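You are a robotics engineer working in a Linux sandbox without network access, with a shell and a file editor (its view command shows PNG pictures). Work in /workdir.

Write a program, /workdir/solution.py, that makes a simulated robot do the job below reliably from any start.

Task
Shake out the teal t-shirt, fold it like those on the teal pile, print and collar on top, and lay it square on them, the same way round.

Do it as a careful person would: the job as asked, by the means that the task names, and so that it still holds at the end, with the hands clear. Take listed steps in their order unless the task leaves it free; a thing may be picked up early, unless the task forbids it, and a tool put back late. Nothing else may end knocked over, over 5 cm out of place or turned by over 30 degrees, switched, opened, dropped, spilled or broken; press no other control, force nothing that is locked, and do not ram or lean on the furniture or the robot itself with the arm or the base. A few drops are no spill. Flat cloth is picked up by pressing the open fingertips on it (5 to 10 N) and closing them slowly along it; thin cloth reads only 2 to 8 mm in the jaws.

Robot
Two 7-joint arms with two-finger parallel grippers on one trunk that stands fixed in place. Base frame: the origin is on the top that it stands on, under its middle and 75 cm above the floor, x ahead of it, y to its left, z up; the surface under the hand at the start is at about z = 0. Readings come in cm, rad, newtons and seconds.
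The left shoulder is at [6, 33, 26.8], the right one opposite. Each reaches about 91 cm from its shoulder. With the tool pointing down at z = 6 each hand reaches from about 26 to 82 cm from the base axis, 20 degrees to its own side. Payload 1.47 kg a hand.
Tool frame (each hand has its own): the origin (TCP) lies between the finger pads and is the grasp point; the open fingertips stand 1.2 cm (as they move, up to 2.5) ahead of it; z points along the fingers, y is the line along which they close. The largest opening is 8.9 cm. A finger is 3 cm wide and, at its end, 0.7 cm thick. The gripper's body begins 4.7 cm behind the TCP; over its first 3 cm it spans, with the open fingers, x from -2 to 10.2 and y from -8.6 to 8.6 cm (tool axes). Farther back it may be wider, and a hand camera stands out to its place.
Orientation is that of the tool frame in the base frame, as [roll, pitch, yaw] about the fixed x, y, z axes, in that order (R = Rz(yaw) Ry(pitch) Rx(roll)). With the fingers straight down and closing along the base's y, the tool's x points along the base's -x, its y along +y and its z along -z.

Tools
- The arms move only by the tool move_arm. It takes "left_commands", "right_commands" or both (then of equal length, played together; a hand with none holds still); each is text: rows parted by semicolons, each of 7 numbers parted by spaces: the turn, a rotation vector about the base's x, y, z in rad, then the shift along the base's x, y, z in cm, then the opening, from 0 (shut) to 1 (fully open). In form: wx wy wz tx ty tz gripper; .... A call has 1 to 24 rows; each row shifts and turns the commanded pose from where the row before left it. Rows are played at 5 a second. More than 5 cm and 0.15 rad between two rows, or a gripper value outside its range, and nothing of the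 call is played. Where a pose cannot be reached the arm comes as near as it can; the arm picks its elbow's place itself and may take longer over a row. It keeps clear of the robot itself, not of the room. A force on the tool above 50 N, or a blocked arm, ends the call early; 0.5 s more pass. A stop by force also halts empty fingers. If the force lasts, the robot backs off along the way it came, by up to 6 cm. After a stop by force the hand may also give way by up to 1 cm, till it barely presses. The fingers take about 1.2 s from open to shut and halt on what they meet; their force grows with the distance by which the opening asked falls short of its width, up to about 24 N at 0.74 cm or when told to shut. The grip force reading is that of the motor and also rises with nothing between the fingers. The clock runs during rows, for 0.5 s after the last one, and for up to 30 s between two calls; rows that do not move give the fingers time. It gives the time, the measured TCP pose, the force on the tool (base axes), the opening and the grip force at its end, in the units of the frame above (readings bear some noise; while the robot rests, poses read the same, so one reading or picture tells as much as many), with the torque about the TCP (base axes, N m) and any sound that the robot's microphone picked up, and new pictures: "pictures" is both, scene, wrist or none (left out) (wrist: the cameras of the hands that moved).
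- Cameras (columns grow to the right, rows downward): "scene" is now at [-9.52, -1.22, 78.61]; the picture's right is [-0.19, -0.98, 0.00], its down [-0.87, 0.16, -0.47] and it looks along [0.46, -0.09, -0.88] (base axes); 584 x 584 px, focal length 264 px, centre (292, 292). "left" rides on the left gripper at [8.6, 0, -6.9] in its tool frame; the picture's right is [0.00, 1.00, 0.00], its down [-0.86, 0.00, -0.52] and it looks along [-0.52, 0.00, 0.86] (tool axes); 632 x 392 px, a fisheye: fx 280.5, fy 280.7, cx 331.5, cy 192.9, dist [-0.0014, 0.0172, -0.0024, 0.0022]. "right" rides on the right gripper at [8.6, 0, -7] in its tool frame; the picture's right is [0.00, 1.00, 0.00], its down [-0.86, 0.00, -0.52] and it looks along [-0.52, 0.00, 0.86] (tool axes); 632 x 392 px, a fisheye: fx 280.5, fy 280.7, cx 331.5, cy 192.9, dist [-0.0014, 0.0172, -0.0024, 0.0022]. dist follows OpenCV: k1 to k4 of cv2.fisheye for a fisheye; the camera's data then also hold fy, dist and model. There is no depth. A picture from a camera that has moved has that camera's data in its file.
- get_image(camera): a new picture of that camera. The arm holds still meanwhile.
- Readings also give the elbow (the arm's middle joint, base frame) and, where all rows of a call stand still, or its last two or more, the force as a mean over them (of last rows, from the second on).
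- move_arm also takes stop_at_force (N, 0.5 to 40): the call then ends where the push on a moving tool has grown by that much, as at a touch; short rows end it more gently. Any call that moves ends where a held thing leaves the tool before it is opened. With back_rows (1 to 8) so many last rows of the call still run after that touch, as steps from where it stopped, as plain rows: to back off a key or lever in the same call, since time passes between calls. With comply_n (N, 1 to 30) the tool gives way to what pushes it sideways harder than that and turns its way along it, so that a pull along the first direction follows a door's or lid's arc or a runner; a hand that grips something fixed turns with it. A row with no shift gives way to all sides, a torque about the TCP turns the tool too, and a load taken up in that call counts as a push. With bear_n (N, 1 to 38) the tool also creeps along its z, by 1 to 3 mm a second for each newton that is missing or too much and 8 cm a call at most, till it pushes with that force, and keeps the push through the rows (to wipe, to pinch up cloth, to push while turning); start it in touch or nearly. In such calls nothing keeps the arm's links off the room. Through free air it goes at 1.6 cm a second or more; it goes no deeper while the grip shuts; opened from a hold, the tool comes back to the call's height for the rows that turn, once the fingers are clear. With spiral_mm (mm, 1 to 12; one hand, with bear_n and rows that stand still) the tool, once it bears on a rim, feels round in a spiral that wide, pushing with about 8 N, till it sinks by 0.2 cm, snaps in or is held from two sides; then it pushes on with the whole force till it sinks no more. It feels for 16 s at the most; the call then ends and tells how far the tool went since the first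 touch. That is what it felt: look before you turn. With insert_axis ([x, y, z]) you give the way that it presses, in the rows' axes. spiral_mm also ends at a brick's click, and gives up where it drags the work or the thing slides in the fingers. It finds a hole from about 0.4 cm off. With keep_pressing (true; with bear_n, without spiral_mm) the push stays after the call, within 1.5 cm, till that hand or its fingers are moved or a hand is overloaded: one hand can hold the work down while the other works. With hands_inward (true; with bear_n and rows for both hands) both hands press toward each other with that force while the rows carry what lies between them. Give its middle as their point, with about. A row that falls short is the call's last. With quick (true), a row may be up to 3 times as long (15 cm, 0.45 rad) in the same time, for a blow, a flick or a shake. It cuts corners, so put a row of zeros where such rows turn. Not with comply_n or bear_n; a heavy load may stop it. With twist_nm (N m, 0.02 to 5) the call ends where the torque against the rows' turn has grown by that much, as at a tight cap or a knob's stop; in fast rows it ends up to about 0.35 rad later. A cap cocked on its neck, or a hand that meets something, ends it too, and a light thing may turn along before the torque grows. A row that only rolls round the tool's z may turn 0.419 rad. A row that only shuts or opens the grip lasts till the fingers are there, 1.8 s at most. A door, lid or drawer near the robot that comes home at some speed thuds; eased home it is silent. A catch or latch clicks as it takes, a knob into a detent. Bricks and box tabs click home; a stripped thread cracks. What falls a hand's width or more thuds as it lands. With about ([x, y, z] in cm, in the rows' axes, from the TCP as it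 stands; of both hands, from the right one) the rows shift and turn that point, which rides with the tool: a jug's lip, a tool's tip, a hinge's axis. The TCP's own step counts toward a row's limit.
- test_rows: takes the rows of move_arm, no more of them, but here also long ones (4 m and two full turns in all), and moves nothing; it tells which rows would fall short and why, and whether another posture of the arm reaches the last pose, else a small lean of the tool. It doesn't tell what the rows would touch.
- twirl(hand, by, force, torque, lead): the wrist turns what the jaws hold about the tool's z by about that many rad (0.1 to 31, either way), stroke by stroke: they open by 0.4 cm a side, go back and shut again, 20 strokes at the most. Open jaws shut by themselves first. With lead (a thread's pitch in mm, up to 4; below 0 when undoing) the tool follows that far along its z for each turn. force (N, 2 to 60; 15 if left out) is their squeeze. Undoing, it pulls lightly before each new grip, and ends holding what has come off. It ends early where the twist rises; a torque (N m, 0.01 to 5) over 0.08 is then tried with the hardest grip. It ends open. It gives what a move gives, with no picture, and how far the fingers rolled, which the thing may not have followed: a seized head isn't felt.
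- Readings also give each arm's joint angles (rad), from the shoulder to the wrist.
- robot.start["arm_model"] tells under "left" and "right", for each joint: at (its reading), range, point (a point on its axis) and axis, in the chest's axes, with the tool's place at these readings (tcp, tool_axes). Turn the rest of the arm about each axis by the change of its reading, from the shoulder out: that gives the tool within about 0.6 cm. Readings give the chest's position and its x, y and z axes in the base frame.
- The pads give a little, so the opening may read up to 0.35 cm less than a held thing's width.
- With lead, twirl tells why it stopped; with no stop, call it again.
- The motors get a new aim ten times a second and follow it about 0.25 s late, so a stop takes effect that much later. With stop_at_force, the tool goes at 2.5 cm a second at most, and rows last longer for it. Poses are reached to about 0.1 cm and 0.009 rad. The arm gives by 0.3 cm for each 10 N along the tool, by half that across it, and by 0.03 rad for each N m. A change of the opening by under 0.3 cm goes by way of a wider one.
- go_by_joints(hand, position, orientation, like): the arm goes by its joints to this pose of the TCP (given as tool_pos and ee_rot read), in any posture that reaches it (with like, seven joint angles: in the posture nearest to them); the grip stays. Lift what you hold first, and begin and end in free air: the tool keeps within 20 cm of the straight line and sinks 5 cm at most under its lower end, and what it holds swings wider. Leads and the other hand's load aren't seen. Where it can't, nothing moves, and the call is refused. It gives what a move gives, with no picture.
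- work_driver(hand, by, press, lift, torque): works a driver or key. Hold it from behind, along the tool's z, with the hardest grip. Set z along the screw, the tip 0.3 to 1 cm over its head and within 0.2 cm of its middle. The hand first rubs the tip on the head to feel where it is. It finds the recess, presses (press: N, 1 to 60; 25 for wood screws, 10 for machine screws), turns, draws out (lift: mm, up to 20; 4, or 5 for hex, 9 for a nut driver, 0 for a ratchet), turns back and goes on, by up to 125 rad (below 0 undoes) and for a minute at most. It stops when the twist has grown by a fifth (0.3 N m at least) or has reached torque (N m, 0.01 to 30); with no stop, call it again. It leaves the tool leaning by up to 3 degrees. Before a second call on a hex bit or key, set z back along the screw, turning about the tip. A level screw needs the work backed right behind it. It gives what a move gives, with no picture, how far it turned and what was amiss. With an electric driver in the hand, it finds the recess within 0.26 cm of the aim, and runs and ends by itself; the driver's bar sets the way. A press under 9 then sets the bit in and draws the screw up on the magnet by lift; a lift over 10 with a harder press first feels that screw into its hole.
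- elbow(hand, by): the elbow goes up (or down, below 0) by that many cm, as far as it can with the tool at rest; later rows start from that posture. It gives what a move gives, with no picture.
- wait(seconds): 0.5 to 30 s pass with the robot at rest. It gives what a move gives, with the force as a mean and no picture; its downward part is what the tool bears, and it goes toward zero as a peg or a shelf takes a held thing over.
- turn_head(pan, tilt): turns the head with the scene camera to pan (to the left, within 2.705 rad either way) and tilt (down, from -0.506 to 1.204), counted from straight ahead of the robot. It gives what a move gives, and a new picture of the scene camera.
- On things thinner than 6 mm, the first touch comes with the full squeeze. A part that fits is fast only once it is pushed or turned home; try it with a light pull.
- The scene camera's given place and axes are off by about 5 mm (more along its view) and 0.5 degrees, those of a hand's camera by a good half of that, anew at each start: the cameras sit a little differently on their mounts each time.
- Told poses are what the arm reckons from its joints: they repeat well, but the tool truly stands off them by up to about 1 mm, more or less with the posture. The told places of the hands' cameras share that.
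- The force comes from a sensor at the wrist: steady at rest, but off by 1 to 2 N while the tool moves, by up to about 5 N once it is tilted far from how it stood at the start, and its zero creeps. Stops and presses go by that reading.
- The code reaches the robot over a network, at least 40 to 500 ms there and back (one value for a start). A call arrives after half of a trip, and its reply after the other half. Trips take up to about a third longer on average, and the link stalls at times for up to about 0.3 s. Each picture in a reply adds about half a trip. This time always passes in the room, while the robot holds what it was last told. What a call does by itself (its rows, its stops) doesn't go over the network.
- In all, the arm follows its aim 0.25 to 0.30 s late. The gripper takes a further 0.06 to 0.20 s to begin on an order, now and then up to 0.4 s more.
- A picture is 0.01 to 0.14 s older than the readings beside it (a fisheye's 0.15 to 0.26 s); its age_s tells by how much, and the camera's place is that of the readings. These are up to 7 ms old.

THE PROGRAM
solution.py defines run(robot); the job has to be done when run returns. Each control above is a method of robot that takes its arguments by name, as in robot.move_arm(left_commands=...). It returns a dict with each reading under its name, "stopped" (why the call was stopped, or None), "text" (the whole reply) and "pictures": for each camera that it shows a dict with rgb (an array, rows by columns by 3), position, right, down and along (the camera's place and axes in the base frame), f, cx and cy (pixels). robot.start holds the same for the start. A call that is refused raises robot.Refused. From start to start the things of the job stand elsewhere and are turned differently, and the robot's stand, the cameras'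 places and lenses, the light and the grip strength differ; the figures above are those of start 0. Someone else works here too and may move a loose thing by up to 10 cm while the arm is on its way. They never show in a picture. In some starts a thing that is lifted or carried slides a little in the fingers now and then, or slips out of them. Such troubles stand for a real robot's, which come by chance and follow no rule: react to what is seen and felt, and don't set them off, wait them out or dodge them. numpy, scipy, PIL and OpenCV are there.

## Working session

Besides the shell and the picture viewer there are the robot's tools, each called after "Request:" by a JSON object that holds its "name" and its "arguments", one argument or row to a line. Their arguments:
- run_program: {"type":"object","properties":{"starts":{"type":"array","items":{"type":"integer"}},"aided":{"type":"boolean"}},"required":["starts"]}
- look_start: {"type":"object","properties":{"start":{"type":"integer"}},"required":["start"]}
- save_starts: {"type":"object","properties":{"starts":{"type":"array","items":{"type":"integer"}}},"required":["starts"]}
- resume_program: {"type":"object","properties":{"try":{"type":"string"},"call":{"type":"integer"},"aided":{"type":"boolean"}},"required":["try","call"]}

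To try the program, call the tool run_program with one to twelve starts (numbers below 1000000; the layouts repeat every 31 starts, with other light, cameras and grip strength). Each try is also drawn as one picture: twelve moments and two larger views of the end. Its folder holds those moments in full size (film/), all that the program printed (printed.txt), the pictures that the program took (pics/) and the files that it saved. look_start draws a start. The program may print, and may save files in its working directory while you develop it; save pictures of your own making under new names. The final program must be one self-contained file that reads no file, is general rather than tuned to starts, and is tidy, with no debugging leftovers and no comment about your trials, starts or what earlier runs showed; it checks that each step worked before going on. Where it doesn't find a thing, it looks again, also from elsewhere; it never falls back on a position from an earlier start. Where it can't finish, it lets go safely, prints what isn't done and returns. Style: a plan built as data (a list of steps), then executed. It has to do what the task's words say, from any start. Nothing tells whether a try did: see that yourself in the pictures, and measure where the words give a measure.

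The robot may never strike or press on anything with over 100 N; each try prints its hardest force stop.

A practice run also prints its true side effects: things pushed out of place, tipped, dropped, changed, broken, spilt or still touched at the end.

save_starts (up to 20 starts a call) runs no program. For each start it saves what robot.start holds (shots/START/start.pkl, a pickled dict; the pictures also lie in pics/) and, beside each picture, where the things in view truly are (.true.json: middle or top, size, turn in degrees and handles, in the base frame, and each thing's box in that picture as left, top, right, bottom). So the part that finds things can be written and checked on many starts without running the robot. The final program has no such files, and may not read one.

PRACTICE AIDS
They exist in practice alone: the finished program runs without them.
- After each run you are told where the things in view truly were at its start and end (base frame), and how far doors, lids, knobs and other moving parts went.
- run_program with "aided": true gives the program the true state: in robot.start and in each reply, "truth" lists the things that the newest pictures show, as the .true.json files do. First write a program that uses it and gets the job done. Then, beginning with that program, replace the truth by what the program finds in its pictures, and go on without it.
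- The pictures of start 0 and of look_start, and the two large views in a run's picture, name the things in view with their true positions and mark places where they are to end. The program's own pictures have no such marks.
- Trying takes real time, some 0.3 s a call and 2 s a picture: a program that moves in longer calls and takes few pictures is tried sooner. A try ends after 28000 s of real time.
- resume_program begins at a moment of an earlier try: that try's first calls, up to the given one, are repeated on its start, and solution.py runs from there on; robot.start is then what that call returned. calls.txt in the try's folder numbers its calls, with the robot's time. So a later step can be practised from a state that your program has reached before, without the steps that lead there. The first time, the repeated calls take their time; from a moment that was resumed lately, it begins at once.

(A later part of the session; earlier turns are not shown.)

```bash
cd /workdir; cat dev/src/d_steps.py
```

```text
# ---------------------------------------------------------------- the steps

BESIDE_PILE = 50.8                      # from the pile's middle to that of the spread shirt
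FARTHEST_PINCH = 57.3                   # x up to which both fingertips are on the table
WRIST_SPARE = 35                        # by which a yaw must exceed the hand's bearing to keep the wrist in range
WIDE = 0.77                             # opening for a pinch that holds well or has to catch two layers
SHOULDER_POINT = 12                     # along the seam from the collar's tip
SIDE_SPAN, DIAGONAL_SPAN = 55.8, 60     # between the hands when they hold the shirt by one side, or diagonally
FOLD_ON_SEAM, FOLD_ON_HEM = 6.0, 11.3   # the far fold line, from the collar's tip and from the hem's corner
COLLAR_WIDTH, HEM_WIDTH = 22.6, 24.8    # of the strip, which widens toward both ends while it hangs
STRIP_X = 40.5                          # where the strip's centre line is laid
TRAIL_Y = -4                            # the y about which a hanging shirt is laid down
HALF_LINE, SKEW = 36.0, 1.0             # the pinches across the strip: how far below the collar, how far off square
FAR_INSET, NEAR_INSET = 4.5, 3.9        # and how far inside its edges
APART = 12                              # lean that keeps the wrists apart when the hands are close
TAUT = 1.0                              # by which the hands draw apart to keep the half line straight


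def both(left, right):
    return {"left": left, "right": right}


def edge_pinch(point, inward, depth, grip=0.45):
    """Open fingers so far inside a point of the cloth's edge, closing along that edge."""
    x, y = point + depth * inward
    return Pose(min(x, FARTHEST_PINCH), y, 3.4, nearest_angle(heading(inward), 90), grip=grip)


def across_strip(middle, yaw, span, z, left_back=0.0, right_in=APART, grip=0.0):
    """Fingertips to both sides of the middle, leaning toward each other; the left ones also toward the collar."""
    out = way(yaw)
    left = Pose(*(middle + out * span / 2), z, yaw, *(perp(out) * left_back - out * APART), grip)
    right = Pose(*(middle - out * span / 2), z, yaw + 5, *(out * right_in), grip)
    return both(left.by_fingertips(), right.by_fingertips())


class Job:
    """What the steps hand on to each other, and the moves that several of them share."""

    def __init__(self, robot):
        self.robot, self.arms = robot, Arms(robot)
        self.pile = self.outline = self.span = self.pinches = None
        self.ends = cycle((-1, 1))      # the side from which a crumpled shirt is picked up, try by try

    @property
    def lane(self):
        """The y about which the shirt is spread and folded."""
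        return self.pile.middle[1] - BESIDE_PILE

    def abreast(self, x, z, span, lean=0.0, aside=0.0):
        """Both hands at one x and z, to the sides of the lane."""
        return {hand: Pose(x, self.lane + aside + SIDE[hand] * span / 2, z, lean_x=lean) for hand in HANDS}

    def shirt_in(self, picture):
        return shirt_outline(picture, self.pile)

    def search(self, hand, finder):
        """What the finder finds in the hand's picture; failing that, in pictures from nearby."""
        home = self.arms.aim[hand]
        for shift in ((0, 0, 0), (3, 0, 8), (4, -8, 4), (4, 8, 4)):
            if any(shift):
                self.arms.go({hand: home.shifted(*shift)})
            try:
                return finder(self.arms.look(hand))
            except Trouble as trouble:
                missed = trouble
        self.arms.go({hand: home})
        raise missed

    def may_pinch(self, hand, pose):
        """Whether the pose is ahead of the hand's own arm, and clear of the pile and of what stands to the right."""
        ahead = distance(pose.place[:2], SHOULDERS[hand]) > 20 and abs(bearing(hand, pose)) < 65
        return ahead and -46 < pose.y - self.lane < 35.5

    def take(self, poses, seen=None, force=7, least_width=ONE_LAYER, via=()):
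        """Lowers the open fingers on the cloth, makes sure that it still lies as seen, and pinches it."""
        if not all(self.may_pinch(hand, pose) for hand, pose in poses.items()):
            raise Trouble("the place to pinch is off the free part of the table")
        poses = {hand: pose.but(yaw=max(pose.yaw, bearing(hand, pose) + WRIST_SPARE)) for hand, pose in poses.items()}
        try:
            self.arms.go(*via, {hand: pose.shifted(z=7) for hand, pose in poses.items()}, poses)
            for hand, outline in (seen or {}).items():
                if not still_there(self.arms.look(hand), outline, poses[hand].place[:2]):
                    raise Trouble("the shirt no longer lies where it was seen")
            self.span = distance(*(aim[:2] for aim in self.arms.aim.values()))
            self.arms.pinch(poses, force, least_width)
        except Trouble:
            self.arms.rise(poses)
            raise

    def shake(self, span):
        """Lifts the shirt taut, carries it beyond the table's edge and shakes it there."""
        high, low = (self.abreast(68, z, span, 45) for z in (52, 40))
        self.arms.go(self.abreast(40, 30, np.clip(self.span, 46, span)), self.abreast(46, 53, span - 5, 20), high)
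        if self.arms.load(HANDS) > 12:
            raise Trouble("there is too little cloth between the hands")
        beats = [low, low, high, high] * 2 + [low]
        self.arms.play({hand: [beat[hand] for beat in beats] for hand in HANDS}, quick=True)

    def draw_in(self, span, hands=HANDS):
        """Draws the shirt over the table's edge toward the robot, which lays it flat; these hands then let go."""
        def at(x, z, lean, left_ahead=0):
            poses = self.abreast(x, z, span, lean)
            return both(poses["left"].shifted(x=-left_ahead), poses["right"])

        self.arms.go(at(66, 14, 10), at(48, 7, -15), at(29, 6, -35, 3.2), at(23.5, 5, -40, 4.6))
        self.arms.let_go(hands=hands)
        self.arms.go({hand: self.arms.aim[hand].shifted(x=3, z=6) for hand in hands})

    def parked(self, hand):
        return Pose(46, self.lane + SIDE[hand] * 50, 34, 100, grip=1)

    def trail(self, hand, free):
        """Lets the shirt hang from one hand and lays its lowest end on the table, on the free hand's side."""
        self.arms.let_go(hands=[free])
        aim, side = self.arms.aim[free], SIDE[hand]
        self.arms.go({free: aim.but(x=max(aim.x, 32), y=aim.y - 8 * side, z=np.clip(aim.z + 10, 22, 44))},
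                     {free: self.parked(free)})
        aim = self.arms.aim[hand]
        x, z, lean = (64, 62, 45) if aim.x > TABLE_EDGE else (48, max(aim.z, 40), 10)
        self.arms.go({hand: aim.but(x=x, y=min(aim.y, 15), z=z, lean_x=lean)},
                     {hand: Pose(43, TRAIL_Y - 11 * side, 77, 90, 52, -45 * side)},
                     {hand: Pose(44, TRAIL_Y + 17 * side, 40, 90, 10)})
        self.arms.keep_elbows_up()

    def take_end(self, hand, outward):
        self.arms.go({hand: Pose(44, TRAIL_Y - 3 + 13 * SIDE[hand], 28, grip=WIDE)})
        outline = self.search(hand, self.shirt_in)
        self.take({hand: edge_pinch(*find_end(outline, outward), 4.5, WIDE)})

    def give_up(self):
        """Lays down on the table what the hands still carry, and takes them clear."""
        with suppress(Trouble, self.robot.Refused):
            if self.arms.carriers:
                hand, free = self.arms.carrier_first()
                self.trail(hand, free)
                self.arms.go({hand: Pose(42, self.lane, 8)})
        for hand in HANDS:
            with suppress(Trouble, self.robot.Refused):
                self.arms.rise([hand])


def survey(job):
    for turn in (None, (0.0, 1.05), (0.4, 0.95), (-0.4, 0.95)):
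        if turn:
            job.robot.turn_head(pan=turn[0], tilt=turn[1])
        try:
            picture = job.arms.look("scene")
            job.pile = job.pile or spot_pile(picture)
            job.outline = job.shirt_in(picture)
            return
        except Trouble as trouble:
            missed = trouble
    raise missed


def take_by_side(job):
    """The right hand pinches the far shoulder, the left one the far corner of the hem."""
    def hem_corner(picture):
        outline = job.shirt_in(picture)
        return outline, find_hem_corner(outline, neck)

    left_end, right_end = (find_end(job.outline, (0, SIDE[hand]))[0] for hand in HANDS)
    job.arms.swing(both(Pose(np.clip(left_end[0], 32, 50), left_end[1] - 3, 20, lean_x=-15),
                        Pose(np.clip(right_end[0] + 4, 39, 50), min(right_end[1] + 3, left_end[1] - 35), 24)))
    neck = job.search("right", lambda picture: find_neck(job.shirt_in(picture)))
    outline, corner = job.search("left", hem_corner)
    left, right = edge_pinch(*corner, 5.2, WIDE), edge_pinch(*neck.shoulder(1, SHOULDER_POINT), 2.2)
    if left.y - right.y < 25 or distance(left.place, right.place) > SIDE_SPAN + 6:
        raise Trouble("the shoulder and the corner do not belong to one side")
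    job.take(both(left, right), both(outline, neck.outline))


def shake_out(job):
    job.shake(SIDE_SPAN)


def spread(job):
    job.draw_in(SIDE_SPAN)


def take_by_fold_line(job):
    """Pinches the shoulder and the hem where the far side is to be folded under."""
    def collar(picture):
        outline = job.shirt_in(picture)
        if not shows_print(picture, outline):
            raise Trouble("the print is not on top")
        return find_neck(outline)

    def hem(picture):
        outline = job.shirt_in(picture)
        return outline, *find_hem(outline, neck)

    job.arms.go(both(Pose(43, job.lane + 26, 30, grip=0.45), Pose(43, job.lane - 26, 37, grip=0.45)))
    neck = job.search("right", collar)
    outline, corner, across = job.search("left", hem)
    poses = both(edge_pinch(corner - across * FOLD_ON_HEM, -perp(across), 3, 0.5),
                 edge_pinch(*neck.shoulder(1, FOLD_ON_SEAM), 3))
    job.take({hand: pose.but(yaw=90) for hand, pose in poses.items()}, both(outline, neck.outline))


def fold_sides(job):
    """The far side drops behind the lifted fold line; the near one is laid down first and then covered."""
    def at(x, z, lean, slack=0):
        return job.abreast(x, z, job.span + 2 - slack, lean, aside=-1)

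    widths = both(HEM_WIDTH, COLLAR_WIDTH)
    above_near_edge = {hand: pose.shifted(x=-widths[hand] / 2, z=widths[hand])
                       for hand, pose in at(STRIP_X + 0.7, 4.7, -28).items()}
    at_far_edge = {hand: pose.shifted(x=widths[hand] / 2) for hand, pose in at(STRIP_X + 0.9, 4.5, -35).items()}
    job.arms.go(at(50, 20, 0, slack=2), at(49.5, 54, 20))
    job.arms.go(at(49.5, 52, 15), above_near_edge, step=3)
    job.arms.go(at_far_edge, step=3)
    job.arms.let_go(0.3)
    job.arms.go({hand: aim.shifted(x=3, z=4.5) for hand, aim in job.arms.aim.items()})


def take_by_half_line(job):
    """Pinches both layers of the strip at two points across its middle."""
    def neat_strip(picture):
        strip = find_strip(job.shirt_in(picture))
        widths = [distance(*strip.edges(station)) for station in range(8, 62, 6)]
        if abs(strip.length - SHIRT_LENGTH) > 5 or np.abs(np.subtract(widths, HEM_WIDTH)).max() > 5:
            raise Trouble("the sides are not folded under evenly")
        if not shows_print(picture, strip.outline):
            raise Trouble("the print is not on top")
        return strip

    pile_y = job.pile.middle[1]
    job.arms.go(both(Pose(50, pile_y - 12, 25, 110, grip=1), Pose(52, job.lane - 21, 25, 130, grip=1)),
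                both(Pose(45, pile_y, 38, 180, grip=1), Pose(49, job.lane - 1, 36, 185, grip=1)))
    job.pile = job.search("left", measure_pile)
    strip = job.search("right", neat_strip)
    far, near = strip.edges(HALF_LINE)
    far, near = far + unit(near - far) * FAR_INSET, near + unit(far - near) * NEAR_INSET
    job.pinches = ((far + near) / 2, nearest_angle(heading(far - near), 180) + SKEW, distance(far, near))
    clear_of_pile = {"left": Pose(36, job.lane + 19, 25, 180, APART, grip=WIDE)}
    job.take(across_strip(*job.pinches, z=1.3, grip=WIDE), both(strip.outline, strip.outline),
             force=8, least_width=TWO_LAYERS, via=[clear_of_pile])
    job.span = distance(far, near) + TAUT


def halve(job):
    """Lifts the strip until both halves hang side by side."""
    middle, yaw, _ = job.pinches
    job.arms.go(across_strip(middle, yaw, job.span, 14, 18),
                across_strip(np.array([middle[0] - 3, max(middle[1], -12)]), yaw, job.span, 40, 30), step=3.5)
    job.arms.keep_elbows_up()


def lay_on_pile(job):
    """Turns the shirt in the air, sets its ends on the pile's collar edge and lays it down toward the fold."""
    def over_pile(before_fold, height, left_back, spare):
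        spot = pile.fold - pile.along * before_fold + perp(pile.along) * (FAR_INSET - NEAR_INSET) / 2
        return across_strip(spot, pile_yaw, job.span, PILE_TOP + height, left_back, max(APART, reaching - spare))

    (middle, yaw, _), pile = job.pinches, job.pile
    pile_yaw = heading(pile.along) + 90
    reaching = np.clip(2.4 * (pile.fold[1] - job.span / 2 - 17), APART, 42)     # lean that lets the right hand reach
    halfway = np.array([35, (middle[1] + pile.fold[1]) / 2 - 3])
    job.arms.go(across_strip(halfway, (yaw + pile_yaw) / 2, job.span, 42, 36),
                over_pile(31, 38, 38, 7), over_pile(34.5, 36.5, 38, 7), step=3)
    job.arms.keep_elbows_up()
    job.arms.go(over_pile(34.5, 32.3, 38, 7), over_pile(22.2, 19.5, 30, 12),
                over_pile(6.1, 3, 25, 0), over_pile(2.5, 2.6, 25, 0), step=2.5)
    job.arms.let_go(0.3)
    left, right = job.arms.aim.values()
    job.arms.go(both(left.shifted(x=2, y=1, z=7), right.shifted(x=-1, y=-5, z=6)))


def pat_flat(job):
    """Presses the fold flat, and the place where the sleeves lie inside."""
    pile = job.pile
    job.arms.go({"right": Pose(44, pile.middle[1] - 35, 26, 95, grip=1)})
    for before_fold, height, lean in ((2.5, 1.4, 0), (23, 2.0, -20)):
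        for aside in (8.5, -8.5):
            spot = pile.fold - pile.along * before_fold + perp(pile.along) * aside
            pose = Pose(*spot, PILE_TOP + height, 180, lean, grip=0.6).by_fingertips()
            job.arms.go(*({"left": pose.shifted(z=z)} for z in (7, 0, 0, 7)), step=3.5)


def inspect(job):
    """Looks at the pile from above and compares the shirt's edges with the pile's."""
    pile = job.pile
    job.arms.go({"left": Pose(45, pile.middle[1], 40, 180, grip=1)})
    picture = job.arms.look("left")
    found = outlines(teal_mask(top_view(picture, PILE_TOP + 1.5)) & filled(pile.corners(15)))
    if not found or not shows_print(picture, found[0], PILE_TOP + 1.5):
        raise Trouble("the print does not show on the pile")
    s, t = (found[0] - pile.middle) @ pile.along, (found[0] - pile.middle) @ perp(pile.along)
    over = max(np.abs(s).max() - FOLDED_LENGTH / 2 - 1.4, np.abs(t).max() - FOLDED_WIDTH / 2 - 1)
    if over > 2.5:
        raise Trouble(f"the shirt overhangs the pile by {over:.1f} cm")


# ---------------------------------------------------------------- a shirt that has slipped or lies crumpled

def take_off_pile(job):
    """The right hand pinches the shirt on the pile by its nearer shoulder."""
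    spot = job.pile.fold - job.pile.along * 26 - perp(job.pile.along) * 8
    pose = Pose(*spot, PILE_TOP + 6, 110, grip=0.45)
    job.arms.go({"left": Pose(44, job.pile.middle[1] + 20, 40, 150, grip=1)})
    job.arms.go({"right": pose.shifted(z=7)}, {"right": pose})
    job.arms.pinch(["right"], 7, ONE_LAYER)


def take_by_end(job):
    """Lifts the shirt anyhow, and passes it to the other hand by the end that hangs lowest."""
    if not job.arms.carriers:
        job.arms.rise()
        job.arms.swing({hand: job.parked(hand) for hand in HANDS})
        job.take_end("right", (1, next(job.ends)))
    hand, free = job.arms.carrier_first()
    job.trail(hand, free)
    job.take_end(free, (0, SIDE[free]))
    job.arms.let_go(hands=[hand])


def take_by_diagonal(job):
    """The free hand takes the lowest end, which is opposite the corner that the shirt hangs from."""
    if not job.arms.carriers:
        raise Trouble("no hand holds it")
    hand, free = job.arms.carrier_first()
    job.trail(hand, free)
    job.take_end(free, (0, SIDE[free]))


def spread_diagonal(job):
    """Lays the shirt down with its hanging sleeve away from the robot; the left hand keeps the hem's corner."""
    job.shake(DIAGONAL_SPAN)
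    job.draw_in(DIAGONAL_SPAN, ["right"])


def take_by_shoulder(job):
    """The right hand pinches the far shoulder, which is on the same side as the corner in the left hand."""
    job.arms.go({"right": Pose(46, job.lane - 28, 36, grip=0.45)})
    job.take({"right": edge_pinch(*find_shoulder(job.search("right", job.shirt_in)), 2.5)})


def clear_view(job):
    job.arms.rise()
    job.arms.go({hand: job.parked(hand) for hand in HANDS})


# ---------------------------------------------------------------- the plan

class Step(NamedTuple):
    what: str
    do: Callable
    again_from: tuple = ()      # the steps to go on from after its first, second, ... failure


PLAN = [
    Step("find the shirt and the pile", survey),
    Step("take the shirt by a shoulder and a hem corner", take_by_side, (clear_view, take_by_end) * 4),
    Step("shake it out", shake_out, (take_by_diagonal,) * 3),
    Step("spread it", spread, (take_by_diagonal,) * 3),
    Step("take it by its far fold line", take_by_fold_line, (take_by_fold_line, clear_view) * 4),
    Step("fold its sides under", fold_sides, (take_by_diagonal,) * 3),
    Step("take it across its middle", take_by_half_line, (take_by_half_line, take_by_half_line, take_by_end) * 2),
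    Step("fold it in half", halve, (take_by_end,) * 2),
    Step("lay it on the pile", lay_on_pile, (take_by_end,) * 2),
    Step("pat it flat", pat_flat, (inspect,)),
    Step("see that it lies square", inspect, (take_off_pile,)),
]

UNTANGLE = [
    Step("take it off the pile", take_off_pile, (take_off_pile,)),
    Step("take it by one end", take_by_end, (take_by_end,) * 3),
    Step("take it by opposite corners", take_by_diagonal, (take_by_end,) * 4),
    Step("spread it from these", spread_diagonal, (take_by_diagonal,) * 3),
    Step("take it by a shoulder again", take_by_shoulder, (take_by_shoulder, take_by_diagonal) * 2),
    *PLAN[2:],
]

LOOK_AGAIN = [Step("take the hands out of the view", clear_view, (survey,)), *PLAN]


def steps_from(first):
    return next(steps[k:] for steps in (LOOK_AGAIN, UNTANGLE) for k, step in enumerate(steps) if step.do is first)


def run(robot):
    job, to_do = Job(robot), list(PLAN)
    ways_on = {step.do: list(step.again_from) for step in LOOK_AGAIN + UNTANGLE}
    while to_do:
        step = to_do[0]
        try:
            step.do(job)
            to_do.pop(0)
        except (Trouble, ValueError, robot.Refused) as trouble:
            print(f"Could not {step.what}: {trouble}.")
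            if job.arms.blocked or not ways_on[step.do]:
                job.give_up()
                print("Not done: " + "; ".join(step.what for step in to_do) + ".")
                return
            to_do = steps_from(ways_on[step.do].pop(0))
    print("The shirt lies folded on the pile.")
```

```bash
cd /workdir; cat dev/src/a_base.py dev/src/c_arms.py
```

```text
"""Shake out the teal t-shirt, fold it and lay it on the teal pile.

The shirt is shaken out by one side and spread print up, then lifted by its far fold line and laid
down to and fro, which folds both sides under. The strip is lifted across its middle, which halves
it, and is laid on the pile collar first. Lengths are in cm, angles in degrees.
"""
import math
from contextlib import suppress
from itertools import cycle
from typing import Callable, NamedTuple

import cv2
import numpy as np
from scipy.ndimage import gaussian_filter1d
from scipy.spatial.transform import Rotation

HANDS = ("left", "right")
SIDE = {"left": 1, "right": -1}
SHOULDERS = {"left": np.array([6.0, 33.0]), "right": np.array([6.0, -33.0])}
TABLE_EDGE = 60


class Trouble(Exception):
    """A step did not work; the message tells what was seen or felt."""


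# ---------------------------------------------------------------- plane geometry

def unit(v):
    return np.asarray(v, float) / np.linalg.norm(v)


def perp(v):
    return np.array([-v[1], v[0]])


def heading(v):
    return math.degrees(math.atan2(v[1], v[0]))


def way(angle):
    return np.array([math.cos(math.radians(angle)), math.sin(math.radians(angle))])


def nearest_angle(angle, to, period=180):
    return to + (angle - to + period / 2) % period - period / 2


def distance(a, b):
    return np.linalg.norm(np.subtract(a, b), axis=-1)


def fit_line(points):
    """A point and the direction of the line through most of the points."""
    for _ in range(4):
        middle = points.mean(0)
        along = np.linalg.svd(points - middle, full_matrices=False)[2][0]
        miss = np.abs((points - middle) @ perp(along))
        points = points[miss <= max(0.25, 2 * np.median(miss))]
    return points.mean(0), along


# ---------------------------------------------------------------- pictures

MAP_FRONT, MAP_LEFT, MAP_SCALE = 66, 66, 6
MAP_SHAPE = (66 * MAP_SCALE, 156 * MAP_SCALE)
SPACING = 0.25      # between the points of an outline
CLOTH_Z = 0.4       # height at which the edge of cloth on the table is seen
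TEAL = 0.06         # least excess of green over red in the cloth's colour


def to_table(cells):
    return np.array([MAP_FRONT, MAP_LEFT]) - (np.asarray(cells, float)[..., ::-1] + 0.5) / MAP_SCALE


def to_cells(points):
    return ((np.array([MAP_FRONT, MAP_LEFT]) - points) * MAP_SCALE - 0.5)[..., ::-1]


def project(picture, points):
    offset = points - np.asarray(picture["position"])
    x, y, z = (offset @ np.asarray(picture[axis]) for axis in ("right", "down", "along"))
    if picture.get("model") == "fisheye":
        radius = np.hypot(x, y) + 1e-9
        angle = np.arctan2(radius, z)
        scale = angle * np.polyval([*picture["dist"][::-1], 1], angle ** 2) / radius
    else:
        scale = 1 / np.maximum(z, 1e-3)
    return (picture["cx"] + picture["f"] * x * scale,
            picture["cy"] + picture.get("fy", picture["f"]) * y * scale)


def top_view(picture, z):
    """The picture redrawn as a map of the level plane at height z."""
    cells = np.indices(MAP_SHAPE)[::-1].transpose(1, 2, 0)
    columns, rows = project(picture, np.dstack([to_table(cells), np.full(MAP_SHAPE, z)]))
    view = cv2.remap(picture["rgb"], columns.astype(np.float32), rows.astype(np.float32), cv2.INTER_CUBIC)
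    return cv2.GaussianBlur(view.astype(np.float32), (0, 0), 0.8)


def excess(view, more, less):
    return (view[..., more] - view[..., less]) / (view[..., more] + view[..., less] + 12)


def square(size):
    return np.ones((round(size * MAP_SCALE) | 1,) * 2, np.uint8)


def filled(polygon):
    return cv2.fillPoly(np.zeros(MAP_SHAPE, np.uint8), [np.round(to_cells(polygon)).astype(np.int32)], 1)


def teal_mask(view):
    return cv2.morphologyEx((excess(view, 1, 0) > TEAL).astype(np.uint8), cv2.MORPH_OPEN, square(0.5))


def outlines(mask, least_area=150):
    """Evenly spaced, anticlockwise outlines of the mask's patches, the largest first."""
    found = []
    contours = cv2.findContours(mask, cv2.RETR_EXTERNAL, cv2.CHAIN_APPROX_NONE)[0]
    for contour in sorted(contours, key=cv2.contourArea, reverse=True):
        if cv2.contourArea(contour) < least_area * MAP_SCALE ** 2:
            break
        points = gaussian_filter1d(to_table(contour[:, 0]), 1.2, axis=0, mode="wrap")
        if cv2.contourArea(points.astype(np.float32), oriented=True) < 0:
            points = points[::-1]
        points = np.vstack([points, points[:1]])
        run_length = np.r_[0, np.cumsum(distance(points[1:], points[:-1]))]
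        even = np.arange(0, run_length[-1], SPACING)
        found.append(np.stack([np.interp(even, run_length, points[:, k]) for k in (0, 1)], 1))
    return found


def normals(outline):
    along = np.roll(outline, -6, 0) - np.roll(outline, 6, 0)
    return np.stack([along[:, 1], -along[:, 0]], 1) / (np.linalg.norm(along, axis=1, keepdims=True) + 1e-9)


def sharp_turns(outline, span, least):
    """Indices where the outline, seen over span points to each side, has a peak of convex turning."""
    before, after = outline - np.roll(outline, span, 0), np.roll(outline, -span, 0) - outline
    turn = np.degrees(np.arctan2(before[:, 0] * after[:, 1] - before[:, 1] * after[:, 0], (before * after).sum(1)))
    peak = np.max([np.roll(turn, k) for k in range(2 - span, span - 1)], 0)
    return np.flatnonzero((turn > least) & (turn == peak))


def shows_print(picture, outline, z=CLOTH_Z):
    """Whether a large patch of the yellow print lies inside the outline."""
    view, hull = top_view(picture, z), cv2.convexHull(outline.astype(np.float32))[:, 0]
    inside = cv2.erode(filled(hull), square(3)) > 0
    cloth = np.median(view[inside & (excess(view, 1, 0) > TEAL)], axis=0)
    yellow = inside & (view[..., 0] > 1.6 * cloth[0]) & (view[..., 1] > cloth[1]) & (excess(view, 1, 2) > 0.2)
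    return bool(outlines(cv2.dilate(yellow.astype(np.uint8), square(1.1)), 25))


# ---------------------------------------------------------------- the arms

FINGERS_DOWN = Rotation.from_matrix([[-1, 0, 0], [0, 1, 0], [0, 0, -1]])
FINGERTIP = 2.5                     # how far the shut fingertips stand ahead of the TCP
ONE_LAYER, TWO_LAYERS = 0.12, 0.52  # least openings that the jaws read on a pinch of so much cloth


class Pose(NamedTuple):
    """An aim for a hand: its TCP, its yaw, how far the fingers lean toward x and y, and the opening."""
    x: float
    y: float
    z: float
    yaw: float = 90.0
    lean_x: float = 0.0
    lean_y: float = 0.0
    grip: float = 0.0

    @property
    def place(self):
        return np.array(self[:3])

    @property
    def turn(self):
        lean = Rotation.from_rotvec(np.radians([self.lean_y, -self.lean_x, 0]))
        return lean * Rotation.from_euler("z", self.yaw, degrees=True) * FINGERS_DOWN

    def but(self, **changes):
        return self._replace(**changes)

    def shifted(self, x=0.0, y=0.0, z=0.0):
        return self._replace(x=self.x + x, y=self.y + y, z=self.z + z)

    def by_fingertips(self):
        """The aim that puts the fingertips where this one puts the TCP."""
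        return self.shifted(*self.turn.apply([0, 0, -FINGERTIP]))


def bearing(hand, pose):
    return heading(pose.place[:2] - SHOULDERS[hand])


class Arms:
    def __init__(self, robot):
        self.robot, self.reading, self.carriers, self.blocked = robot, robot.start, set(), False
        self.aim = {hand: Pose(*self.place(hand), heading(self.turn(hand).apply([-1, 0, 0])), grip=1.0)
                    for hand in HANDS}

    def place(self, hand):
        return np.array(self.reading[hand + "_tool_pos"], float)

    def turn(self, hand):
        return Rotation.from_euler("xyz", self.reading[hand + "_ee_rot"])

    def load(self, hands):
        return max(np.linalg.norm(self.reading[hand + "_force"]) for hand in hands)

    def look(self, camera):
        return self.robot.get_image(camera=camera)["pictures"][camera]

    def carrier_first(self):
        return HANDS[::-1] if "right" in self.carriers else HANDS

    def check_hold(self):
        """Notes which hands have lost the cloth that they should carry."""
        empty = {hand for hand in self.carriers if self.reading[hand + "_width"] < ONE_LAYER}
        self.carriers -= empty
        if empty:
            raise Trouble(f"the cloth has slipped out of the {' and the '.join(sorted(empty))} hand")

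    def rows(self, hand, path):
        """The rows that lead from where the hand is along the path."""
        places = [self.place(hand), *(pose.place for pose in path)]
        turns = [self.turn(hand), *(pose.turn for pose in path)]
        return [np.r_[(turns[k + 1] * turns[k].inv()).as_rotvec(), places[k + 1] - places[k], pose.grip]
                for k, pose in enumerate(path)]

    def send(self, paths, **options):
        rows = {hand: self.rows(hand, path) for hand, path in paths.items()}
        limit = 3 if options.get("quick") else 1
        parts = math.ceil(max(max(np.linalg.norm(r[0][:3]) / 0.147, np.linalg.norm(r[0][3:6]) / 4.9) / limit
                              for r in rows.values()) + 1e-9)
        for hand, (first, *rest) in rows.items():
            steps = [np.r_[first[:6] / parts, first[6]]] * parts + rest
            options[hand + "_commands"] = "; ".join(" ".join(f"{v:.4f}" for v in row) for row in steps)
        self.reading = self.robot.move_arm(**options)
        for hand, path in paths.items():
            self.aim[hand] = min(path, key=lambda pose: distance(pose.place, self.place(hand))) \
                if self.reading["stopped"] else path[-1]

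    def play(self, paths, **options):
        """Follows equally long paths, and goes on once after a stop that left no load on the hands."""
        resumed = False
        while count := len(next(iter(paths.values()))):
            size = math.ceil(count / math.ceil(count / 22))
            self.send({hand: path[:size] for hand, path in paths.items()}, **options)
            self.check_hold()
            if stop := self.reading["stopped"]:
                self.blocked = "blocked" in stop
                if resumed or self.blocked or self.load(paths) > 12:
                    raise Trouble(stop)
                resumed, size = True, min(path.index(self.aim[hand]) for hand, path in paths.items())
            elif short := [hand for hand in paths if distance(self.place(hand), self.aim[hand].place) > 3]:
                self.aim.update({hand: Pose(*self.place(hand), *self.aim[hand][3:]) for hand in short})
                raise Trouble(f"the {short[0]} hand fell short of its aim")
            paths = {hand: path[size:] for hand, path in paths.items()}

    def go(self, *waypoints, step=4.5):
        """Moves straight from waypoint to waypoint; each is a pose for the left hand, the right one, or both."""
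        hands = [hand for hand in HANDS if any(hand in waypoint for waypoint in waypoints)]
        now, paths = {hand: np.array(self.aim[hand]) for hand in hands}, {hand: [] for hand in hands}
        for waypoint in waypoints:
            goal = {hand: np.array(waypoint.get(hand, now[hand])) for hand in hands}
            count = max(1, *(math.ceil(max(distance(goal[h][:3], now[h][:3]) / step,
                                           distance(goal[h][3:6], now[h][3:6]) / 7.2)) for h in hands))
            for hand in hands:
                paths[hand] += [Pose(*row) for row in np.linspace(now[hand], goal[hand], count + 1)[1:]]
            now = goal
        self.play(paths)

    def swing(self, poses):
        """Goes by the joints, elbow up and with the wrist wound so that the later turns stay in its range."""
        waiting = list(poses)
        for _ in range(2 * len(poses)):
            hand = waiting.pop(0)
            pose = poses[hand]
            shoulder, wrist = -SIDE[hand] * np.radians(bearing(hand, pose) + np.array([0, 180 - pose.yaw]))
            like = [float(shoulder), -0.3, 0, 2.1, 0, 1.3, float(wrist)]
            try:
                self.reading = self.robot.go_by_joints(hand=hand, position=pose.place.tolist(), like=like,
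                                                       orientation=pose.turn.as_euler("xyz").tolist())
                self.aim[hand] = pose.but(grip=self.aim[hand].grip)
            except self.robot.Refused:
                waiting.append(hand)
            if not waiting:
                return
        raise Trouble(f"the {waiting[0]} hand cannot get above the shirt")

    def keep_elbows_up(self):
        """Raises an elbow that has sagged backward or outward, where the room is."""
        for hand in HANDS:
            x, y, z = self.reading[hand + "_elbow"]
            if z < 55 and (x < -3 or abs(y) > 50):
                with suppress(self.robot.Refused):
                    self.reading = self.robot.elbow(hand=hand, by=min(56.5 - z, 12))

    def pinch(self, hands, force, least_width):
        """Presses the open fingertips on the cloth and shuts them along it."""
        self.send({hand: [self.aim[hand]] * 3 + [self.aim[hand].but(grip=0.0)] for hand in hands}, bear_n=force)
        for hand in hands:
            self.aim[hand] = Pose(*self.place(hand), *self.aim[hand][3:6])
        if min(self.reading[hand + "_width"] for hand in hands) < least_width:
            raise Trouble("the fingers caught too little cloth")
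        self.carriers |= set(hands)

    def let_go(self, grip=0.45, hands=HANDS):
        self.carriers -= set(hands)
        self.send({hand: [self.aim[hand].but(grip=max(grip, self.aim[hand].grip))] for hand in hands})

    def rise(self, hands=HANDS):
        """Lets go and takes the hands up from the table."""
        self.let_go(hands=hands)
        self.go({hand: self.aim[hand].but(z=max(self.aim[hand].z, 14)) for hand in hands})
```

```bash
cd /workdir; cat dev/src/b_find.py dev/src/z_dev.py; cat dev/v6.py; cat dev/e15.py; cat dev/vw.py
```

```text
# ---------------------------------------------------------------- the pile

FOLDED_WIDTH, FOLDED_LENGTH, PILE_TOP = 26.6, 34.4, 3.9


class Pile(NamedTuple):
    fold: np.ndarray    # middle of the edge opposite the collar
    along: np.ndarray   # direction from the collar to that edge

    @property
    def middle(self):
        return self.fold - self.along * FOLDED_LENGTH / 2

    def corners(self, margin=0.0):
        along, across = self.along * (FOLDED_LENGTH / 2 + margin), perp(self.along) * (FOLDED_WIDTH / 2 + margin)
        return self.middle + np.array([along + across, across - along, -along - across, along - across])

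    def hides(self, picture):
        """The part of the table's map that the pile covers in this picture."""
        camera, corners = np.asarray(picture["position"]), self.corners(2.0)
        top = camera[:2] + (corners - camera[:2]) * camera[2] / (camera[2] - PILE_TOP)
        return filled(cv2.convexHull(np.vstack([corners, top]).astype(np.float32))[:, 0])


def spot_pile(picture):
    """Where the pile roughly is: a teal rectangle of a folded shirt's size with the print on it."""
    view = top_view(picture, PILE_TOP)
    teal = cv2.morphologyEx(teal_mask(view), cv2.MORPH_CLOSE, square(2.5)).astype(np.float32)
    yellow = teal * (excess(view, 0, 2) > 0.2)

    def mean(layer, width, length):
        return cv2.blur(layer, (round(width * MAP_SCALE), round(length * MAP_SCALE)), borderType=cv2.BORDER_CONSTANT)

    inside, with_rim = mean(teal, FOLDED_WIDTH, FOLDED_LENGTH), mean(teal, FOLDED_WIDTH + 8, FOLDED_LENGTH + 8)
    score = 2 * inside - 1.4 * with_rim + mean(yellow, 20, 24)
    cell = np.unravel_index(np.argmax(score), MAP_SHAPE)
    if inside[cell] < 0.6:
        raise Trouble("no teal pile in view")
    return Pile(to_table(cell[::-1]) + (FOLDED_LENGTH / 2, 0), np.array([1.0, 0.0]))


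def measure_pile(picture):
    """The pile's exact place and turn, from a picture taken above it."""
    rough = spot_pile(picture)
    edge = np.vstack(outlines(teal_mask(top_view(picture, PILE_TOP)) & filled(rough.corners(5.0)), 50))
    facing, (s, t) = normals(edge), (edge - rough.fold).T
    front = edge[(facing[:, 0] > 0.9) & (np.abs(s) < 4) & (np.abs(t) < FOLDED_WIDTH / 2 - 2)]
    if len(front) * SPACING < 12:
        raise Trouble("the pile's folded edge does not show")
    point, across = fit_line(front)
    directions, middles = [-perp(across * np.sign(across[1]))], []
    for side in (-1, 1):
        flank = edge[(side * facing[:, 1] > 0.9) & (np.abs(s + 14) < 11) & (np.abs(side * t - FOLDED_WIDTH / 2) < 4)]
        if len(flank) * SPACING > 10:
            on_flank, along = fit_line(flank)
            directions.append(along * np.sign(along[0]))
            middles.append(on_flank - side * perp(directions[-1]) * FOLDED_WIDTH / 2)
    if not middles:
        raise Trouble("the pile's sides do not show")
    middle, along = np.mean(middles, 0), unit(np.sum(directions, 0))
    return Pile(middle + along * ((point - middle) @ along), along)


# ---------------------------------------------------------------- the shirt

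NECK_WIDTH, NECK_DIP, SEAM_SLOPE, SLEEVE_LENGTH, SHIRT_LENGTH = 14.8, 1.7, 22, 20, 68


class Neck(NamedTuple):
    outline: np.ndarray
    tips: dict          # index of a collar tip in the outline, by the way (-1, 1) in which its seam runs on

    @property
    def middle(self):
        return self.outline[list(self.tips.values())].mean(0)

    def shoulder(self, side, along):
        """The point so far along a shoulder seam, and the direction that leads into the cloth."""
        def seam(length):
            return self.outline[(self.tips[side] + side * round(length / SPACING)) % len(self.outline)]
        return seam(along), side * perp(unit(seam(along + 1) - seam(max(along - 5, 1))))


def shirt_outline(picture, pile):
    mask = teal_mask(top_view(picture, CLOTH_Z)) & (1 - pile.hides(picture))
    mask[:round((MAP_FRONT - TABLE_EDGE - 1.5) * MAP_SCALE)] = 0
    found = outlines(mask, 80)
    if not found:
        raise Trouble("no teal t-shirt in view")
    return found[0]


def find_neck(outline):
    """The shallow hollow at the shirt's right end, between two tips from which the shoulder seams slope away."""
    count, found = len(outline), []
    tips = [tip for tip in sharp_turns(outline, 8, 22) if outline[tip, 1] < outline[:, 1].min() + 15]
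    for first, second in ((i, j) for i in tips for j in tips if 11 <= (j - i) % count * SPACING <= 19.5):
        hollow = outline[(first + np.arange((second - first) % count + 1)) % count] - outline[first]
        width, across = np.linalg.norm(hollow[-1]), unit(hollow[-1])
        wanted = NECK_DIP * (1 - np.abs(2 * hollow @ across / width - 1) ** 2.5)
        misfit = ((width - NECK_WIDTH) / 1.5) ** 2 + np.mean((hollow @ perp(across) - wanted) ** 2) / 0.25
        for tip, side in ((first, -1), (second, 1)):
            seam = outline[(tip + side * np.arange(4, 28)) % count] - outline[tip]
            slope = np.degrees(np.arctan2(seam @ perp(across), side * seam @ across))
            misfit += min(np.mean((slope - SEAM_SLOPE) ** 2) / 15 ** 2, 4)
        found.append((misfit, first, second))
    if not found or min(found)[0] > 10:
        raise Trouble("the collar does not show")
    return Neck(outline, {-1: min(found)[1], 1: min(found)[2]})


def square_corners(outline):
    """Right-angled corners with straight sides, each with the direction that leads into the cloth."""
    found = []
    for index in sharp_turns(outline, 10, 45):
        sides, bend = [], 0
        for side in (-1, 1):
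            points = outline[(index + side * np.arange(4, 28)) % len(outline)]
            middle, along = fit_line(points)
            sides.append(along * np.sign(along @ (middle - outline[index])))
            bend = max(bend, np.abs((points - middle) @ perp(along)).max())
        if abs(sides[0] @ sides[1]) < 0.3 and bend < 0.6:
            found.append((outline[index], unit(sides[0] + sides[1])))
    return found


def find_hem(outline, neck):
    """The far end of the straight edge well to the left of the collar, and its direction away from the robot."""
    edge = outline[(normals(outline)[:, 1] > 0.9) & (outline[:, 1] > neck.middle[1] + SHIRT_LENGTH - 10)]
    if len(edge) * SPACING < 20:
        raise Trouble("the hem does not lie straight")
    point, across = fit_line(edge)
    across = across * np.sign(across[0])
    beside_hem = outline[np.abs((outline - point) @ perp(across)) < 6]
    return point + across * np.percentile((beside_hem - point) @ across, 95), across


def find_hem_corner(outline, neck):
    """The hem's far corner, or where the hem leaves the table, and the direction that leads into the cloth."""
    corners = [corner for corner in square_corners(outline) if distance(corner[0], neck.middle) > 40]
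    if outline[outline[:, 1] > neck.middle[1] + SHIRT_LENGTH - 10, 0].max(initial=0) > TABLE_EDGE - 1:
        end, across = find_hem(outline, neck)
        corners.append((end, -unit(across + perp(across))))
    if not corners:
        raise Trouble("no corner of the hem shows")
    return max(corners, key=lambda corner: corner[0].sum())


def on_edge(outline, index):
    """A point of the outline, and the direction that leads from there into the cloth."""
    return outline[index], -unit(np.take(normals(outline), index + np.arange(-16, 17), axis=0, mode="wrap").sum(0))


def find_end(outline, outward):
    return on_edge(outline, np.argmax(outline @ outward))


def find_shoulder(outline):
    """The edge a sleeve's length to the right of the tip of the sleeve that lies farthest away."""
    return on_edge(outline, np.argmax(outline @ (1, 0.3)) - round(SLEEVE_LENGTH / SPACING))


def still_there(picture, outline, spot):
    """Whether the stretch of the outline near the spot is the edge of flat or raised cloth in this picture, too."""
    near = np.argsort(distance(outline, spot))[:round(16 / SPACING)]
    cells = [np.round(to_cells(outline[near] + side * 1.3 * normals(outline)[near])).astype(int) for side in (-1, 1)]
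    for z in (CLOTH_Z, 1.5, 2.6):
        view = top_view(picture, z)
        inner, outer = (view[tuple(np.clip(c[:, ::-1], 0, np.subtract(MAP_SHAPE, 1)).T)] for c in cells)
        cloth_outside = excess(outer, 1, 0) > TEAL
        table_inside = (excess(inner, 1, 0) < TEAL / 2) & (inner.sum(1) > 0.6 * np.percentile(outer.sum(1), 80))
        if np.mean(cloth_outside | table_inside) < 0.35:
            return True
    return False


class Strip(NamedTuple):
    """The shirt with both sides folded under."""
    outline: np.ndarray
    collar: np.ndarray      # between the collar's tips
    along: np.ndarray       # from the collar to the hem
    length: float

    def edges(self, station):
        """The points of the far and of the near edge so far below the collar."""
        s, t = (self.outline - self.collar) @ self.along, (self.outline - self.collar) @ perp(self.along)
        level, base = t[np.abs(s - station) < 1.5], self.collar + self.along * station
        if not (level < 0).any() or not (level > 0).any():
            raise Trouble("the shirt is not one straight strip")
        return tuple(base + perp(self.along) * np.median(level[side * level > 0]) for side in (-1, 1))


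def find_strip(outline):
    middle, along = outline.mean(0), np.linalg.svd(outline - outline.mean(0), full_matrices=False)[2][0]
    along = along * np.sign(along[1])
    if np.ptp(outline @ along) < SHIRT_LENGTH - 15:
        raise Trouble("the shirt does not lie at its full length")
    for _ in range(2):
        s, t = (outline - middle) @ along, (outline - middle) @ perp(along)
        stations = np.arange(s.min() + 8, s.max() - 4, 2.0)
        centres = [(level.min() + level.max()) / 2 for level in (t[np.abs(s - station) < 1] for station in stations)]
        slope, offset = np.polyfit(stations, centres, 1)
        middle, along = middle + perp(along) * offset, unit(along + perp(along) * slope)
    s, t = (outline - middle) @ along, (outline - middle) @ perp(along)
    collar = np.mean([outline[side * t > 3][np.argmin(s[side * t > 3])] for side in (-1, 1)], 0)
    hem = np.median(s[s > s.max() - 3])
    return Strip(outline, collar, along, hem - (collar - middle) @ along)




# ================= development wrapper =================
import time as _time, sys as _sys, traceback as _tb, json as _json
_print=print; _LOG=open('log.txt','w')
def print(*a,**k): _print(*a,file=_LOG,flush=True)
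np.set_printoptions(precision=1, suppress=True, linewidth=200)
class _Enough(Exception): pass
class _Proxy:
    def __init__(s,r): s._r=r; s.start=r.start; s.Refused=r.Refused; s.t0=_time.time(); s.n=0; s.t=0; s.hook=None
    def __getattr__(s,name):
        f=getattr(s._r,name)
        def call(**kw):
            fr=_sys._getframe(); names=[]
            while fr: names.append(fr.f_code.co_name); fr=fr.f_back
            tag=next((n for n in names if n in _STEPS),'?')
            if s.hook: s.hook(tag,name,kw)
            try: L=f(**kw)
            except s.Refused as e: print('REFUSED',tag,name,e); raise
            s.n+=1; s.t=L.get('time_s',0)
            if name=='get_image':
                print(f'#{s.n} {tag} look',kw['camera'])
                for t in L.get('truth') or []:
                    if 'teal' in t['name']: print('   box',t['name'][0],t.get('box'),np.round(L['pictures'][kw['camera']]['position'],2).tolist())
                return L
            print(f"#{s.n} [{L['time_s']:.1f}/{_time.time()-s.t0:.0f}] {tag} {name if name!='move_arm' else 'pinch' if 'bear_n' in kw else ''}:",*[f"{h[0]}{np.array(L[h+'_tool_pos'])} w{L[h+'_width']:.2f} F{np.array(L[h+'_force'])} e{np.round(L[h+'_elbow']).astype(int)} q7 {L[h+'_joint angles'][6]:.1f}" for h in HANDS],'STOP '+str(L['stopped']) if L.get('stopped') else '')
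            for t in L.get('truth') or []:
                if t['name']=='teal t-shirt': print('   truth',_json.dumps({k:v for k,v in t.items() if k not in('name','box')}))
            return L
        return call
_STEPS={st.do.__name__ for st in LOOK_AGAIN+UNTANGLE}|{'give_up'}
_run=run
def _variant(S,proxy): pass
def run(robot):
    S=min(_T,key=lambda s:sum(abs(a-b) for a,b in zip(_T[s],[*robot.start['right_tool_pos'],*robot.start['left_tool_pos']])))
    p=_Proxy(robot); print('layout',S); _variant(S,p)
    try: _run(p)
    except _Enough: print('enough')
    except Exception: print(_tb.format_exc()); raise
_mp=measure_pile
def measure_pile(pic): r=_mp(pic); print('pile',np.round(r.fold,2).tolist(),round(heading(r.along),2)); return r
_fs=find_strip
def find_strip(o):
    r=_fs(o); print('strip collar',r.collar,'dir %.1f L %.1f'%(heading(r.along),r.length),*['%d:%.1f/%.1f'%(s,*[(e-r.collar)@perp(r.along) for e in r.edges(s)]) for s in (8,20,35,50,63)]); return r
_st=still_there
def still_there(picture,outline,spot):
    r=_st(picture,outline,spot)
    if not r: print('still_there False')
    return r
_fn=find_neck
def find_neck(o):
    r=_fn(o); print('neck',r.middle); return r
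def _swap(name,new):
    for steps in (PLAN,UNTANGLE,LOOK_AGAIN):
        for k,st in enumerate(steps):
            steps[k]=st._replace(do=new if st.do.__name__==name else st.do,again_from=tuple(new if f.__name__==name else f for f in st.again_from))
def _wrap(name,before=None,after=None):
    old=next(st.do for st in LOOK_AGAIN+UNTANGLE if st.do.__name__==name)
    def new(job):
        if before: before(job)
        old(job)
        if after: after(job)
    new.__name__=name; _swap(name,new)
def _variant(S,proxy):
    def hook(tag,name,kw):
        if tag in ('draw_out','take_off_pile'): raise _Enough
    proxy.hook=hook
    def side(job):
        a=job.arms; y=job.pile.middle[1]
        a.go({'right':Pose(38,y-27,15,90,0,25,1)}); a.look('right')
        a.go({'right':Pose(44,y-45,26,90,0,0,1)})
        for s in (-1,1):
            a.go({'left':Pose(42,y+s*14,30,180,grip=1)}); a.look('left')
    _wrap('inspect',before=side)
"""edges from straight above each side"""
import re,glob,json,sys,numpy as np
from vw import *
G={}; exec(open('src/a_base.py').read()+open('src/b_find.py').read(),G)
np.set_printoptions(precision=1,suppress=True,linewidth=200)
run=int(sys.argv[1]); ims=[]; R=[]
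al=np.array([np.cos(np.radians(1)),np.sin(np.radians(1))]); ac=G['perp'](al)
def profile(p,mid,side,z):
    o=G['outlines'](G['teal_mask'](G['top_view'](p,z))&G['filled'](G['Pile'](mid+al*17.2,al).corners(8)))[0]
    s,t=(o-mid)@al,(o-mid)@ac
    return np.array([(side*t[np.abs(s-k)<1.5]).max() for k in (15,9,3,-3,-9,-13)]),(side*t).max(),s.min(),s.max()
for d in sorted(glob.glob(f'/workdir/runs/{run:03d}_start*'),key=lambda d:int(d.split('start')[1])):
    s=d.split('start')[1]; log=open(d+'/log.txt').read()
    var=(re.findall(r'variant (.*)',log) or [''])[0]
    m=re.findall(r'pile \[([\d.]+), ([\d.]+)\]',log)
    if not m: continue
    yp=min((41.4,36.4,31.4),key=lambda y:abs(y-float(m[-1][1]))); mid=np.array([36.7,yp])
    P=[load(f) for f in sorted(glob.glob(d+'/pics/*_left.png'))]
    ov=[p for p in P if abs(p['position'][1]-yp)<4 and p['position'][2]>40]
    sd={k:[p for p in P if abs(p['position'][1]-yp-14*k)<2.5 and 33<p['position'][2]<40 and p['position'][0]>48] for k in(-1,1)}
    if len(ov)<2 or not sd[1]: print(s,'incomplete'); continue
    l,lm,*_=profile(sd[1][-1],mid,1,5.5); r,rm,s0,s1=profile(sd[-1][-1],mid,-1,5.5)
    _,pl,p0,p1=profile(ov[0],mid,1,3.4); _,pr,_,_=profile(ov[0],mid,-1,3.4)
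    _,_,s0,s1=profile(ov[-1],mid,1,4.6)
    T=[json.loads(x[9:]) for x in log.split('\n') if x.startswith('   truth')]
    nk=(np.array(T[-1]['neck'][:2])-mid)@ac if T else np.nan
    st=np.array(re.findall(r'\d+:(-[\d.]+)/([\d.]+)',log)[-5:],float); w=st[:,1]-st[:,0]
    print(s,var,'| L',l,'R',r,'max %.1f %.1f W %.1f (pile %.1f %.1f) s %.1f %.1f (%.1f %.1f) neck %.1f'%(lm,rm,lm+rm,pl,pr,s0,s1,p0,p1,nk),'strip',w[[0,2,4]],st[0])
    R.append(([float(x.split('=')[1]) for x in var.split() if '=' in x],[lm,rm,lm+rm,lm+rm-w[1],l[0]+r[0],nk]))
    im=np.ascontiguousarray(bright(topview(ov[-1],5.5,box=(14,60,yp-20,yp+20),res=9.),.6))
    cv2.rectangle(im,(int((20-13.25)*9),int((60-54.3)*9)),(int((20+13.25)*9),int((60-20)*9)),(255,0,0),1)
    ims.append(label(im,f'{s} {var}'))
save('v.jpg',grid(ims,4))
try:
    X=np.array([r[0] for r in R]); Y=np.array([r[1] for r in R]); print('mean  left right W flare Wfold neck',Y.mean(0),'sd',Y.std(0))
    for k in range(X.shape[1]):
        hi=X[:,k]>X[:,k].min()
        if hi.any(): print(var.split()[k].split('=')[0],Y[hi].mean(0)-Y[~hi].mean(0))
except Exception as e: print(e)
import sys,json,glob,os
sys.path.insert(0,'/workdir/dev')
from lib import *
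def load(path):
    if not path.endswith('.png'): path+='.png'
    d=json.load(open(path[:-4]+'.json')); d={k:(np.array(v) if isinstance(v,list) else v) for k,v in d.items()}
    d['rgb']=cv2.imread(path)[...,::-1].copy(); return d
def bright(im,g=.7): return (255*(im/255.)**g).astype(np.uint8)
def save(name,im): cv2.imwrite('/workdir/view/'+name,np.ascontiguousarray(im[...,::-1]),[1,90] if name.endswith('jpg') else [])
def grid(ims,cols):
    h=max(i.shape[0] for i in ims); w=max(i.shape[1] for i in ims)
    ims=[np.pad(i,((0,h-i.shape[0]),(0,w-i.shape[1]),(0,0))) for i in ims]
    while len(ims)%cols: ims.append(np.zeros_like(ims[0]))
    return np.vstack([np.hstack(ims[i:i+cols]) for i in range(0,len(ims),cols)])
def label(im,t):
    im=np.ascontiguousarray(im); cv2.putText(im,t,(4,im.shape[0]-6),0,.5,(0,0,0),3); cv2.putText(im,t,(4,im.shape[0]-6),0,.5,(255,255,0),1); return im
def rundir(n):
    return sorted(glob.glob(f'/workdir/runs/{int(n):03d}_*'))[0]
def nth(run,s,cam,k):
    return load(sorted(glob.glob(f'/workdir/runs/{run:03d}_start{s}*/pics/*_{cam}.png'))[k])
if __name__=='__main__':
    # vw.py RUN cols scale pattern...
    d=rundir(sys.argv[1]); cols=int(sys.argv[2]); sc=float(sys.argv[3]); ims=[]
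    for pat in sys.argv[4:]:
        top=pat.startswith('T'); pat=pat.lstrip('T')
        for f in sorted(glob.glob(f'{d}/pics/{pat}*.png') if not pat.startswith('F') else glob.glob(f'{d}/film/{pat[1:]}*')):
            if pat.startswith('F'): im=cv2.imread(f)[...,::-1]
            else:
                p=load(f); im=topview(p,0.5,grid=True) if top else p['rgb']
            ims.append(label(cv2.resize(bright(im),None,fx=sc,fy=sc,interpolation=cv2.INTER_AREA if sc<1 else cv2.INTER_CUBIC),os.path.basename(f)[:-4]))
    save('v.jpg',grid(ims,cols))
```

Request:
{"name": "resume_program", "arguments": {
  "try": "025_start119",
  "call": 50
}}

```text
start 119: the program crashed; ended at 122 s after 4 calls; force stops 0; side effects: none; picture: runs/026_start119/film.png
truly, at the start (base frame, cm): teal t-shirt middle [27.8, -2.5, 2.1], its own corners (two of the hem, then the upper outer ends) [[20.3, 0.9, 0.2], [32.4, 20.6, 0.2], [48.4, -15.3, 1.8], [11.9, 6.3, 0.3]], the middle of its top edge [24.3, -23.9, 0.2], 40% lying open; folded teal t-shirt middle [36.7, 41.4, 2.9], turned 91.0 degrees; folded teal t-shirt middle [34.9, 40.9, 0.9], turned 89.0 degrees; circuit card middle [26.9, -51.5, 4.0], turned 90.0 degrees
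truly, at the end (base frame, cm): teal t-shirt middle [38.0, 41.3, 5.3], its own corners (two of the hem, then the upper outer ends) [[24.6, 31.8, 4.1], [26.3, 47.8, 5.9], [29.3, 41.6, 4.4], [29.5, 48.1, 6.7]], the middle of its top edge [19.8, 39.6, 4.1], 28% lying open; folded teal t-shirt middle [36.7, 41.4, 2.9], turned 91.0 degrees; folded teal t-shirt middle [34.9, 40.9, 0.9], turned 89.0 degrees
Traceback (most recent call last):
  File "solution.py", line 1001, in run
    s,t=look(); side=np.sign(t); print('bulge',s,t)
        ~~~~^^
  File "solution.py", line 998, in look
    for side in(-1,1): print('side',side,np.array([(side*t[np.abs(s-k)<1.5]).max() for k in (15,9,3,-3,-6,-9,-12,-15)]))
                                                   ~~~~~~~~~~~~~~~~~~~~~~~~~~~~~^^
ValueError: zero-size array to reduction operation maximum which has no identity
```

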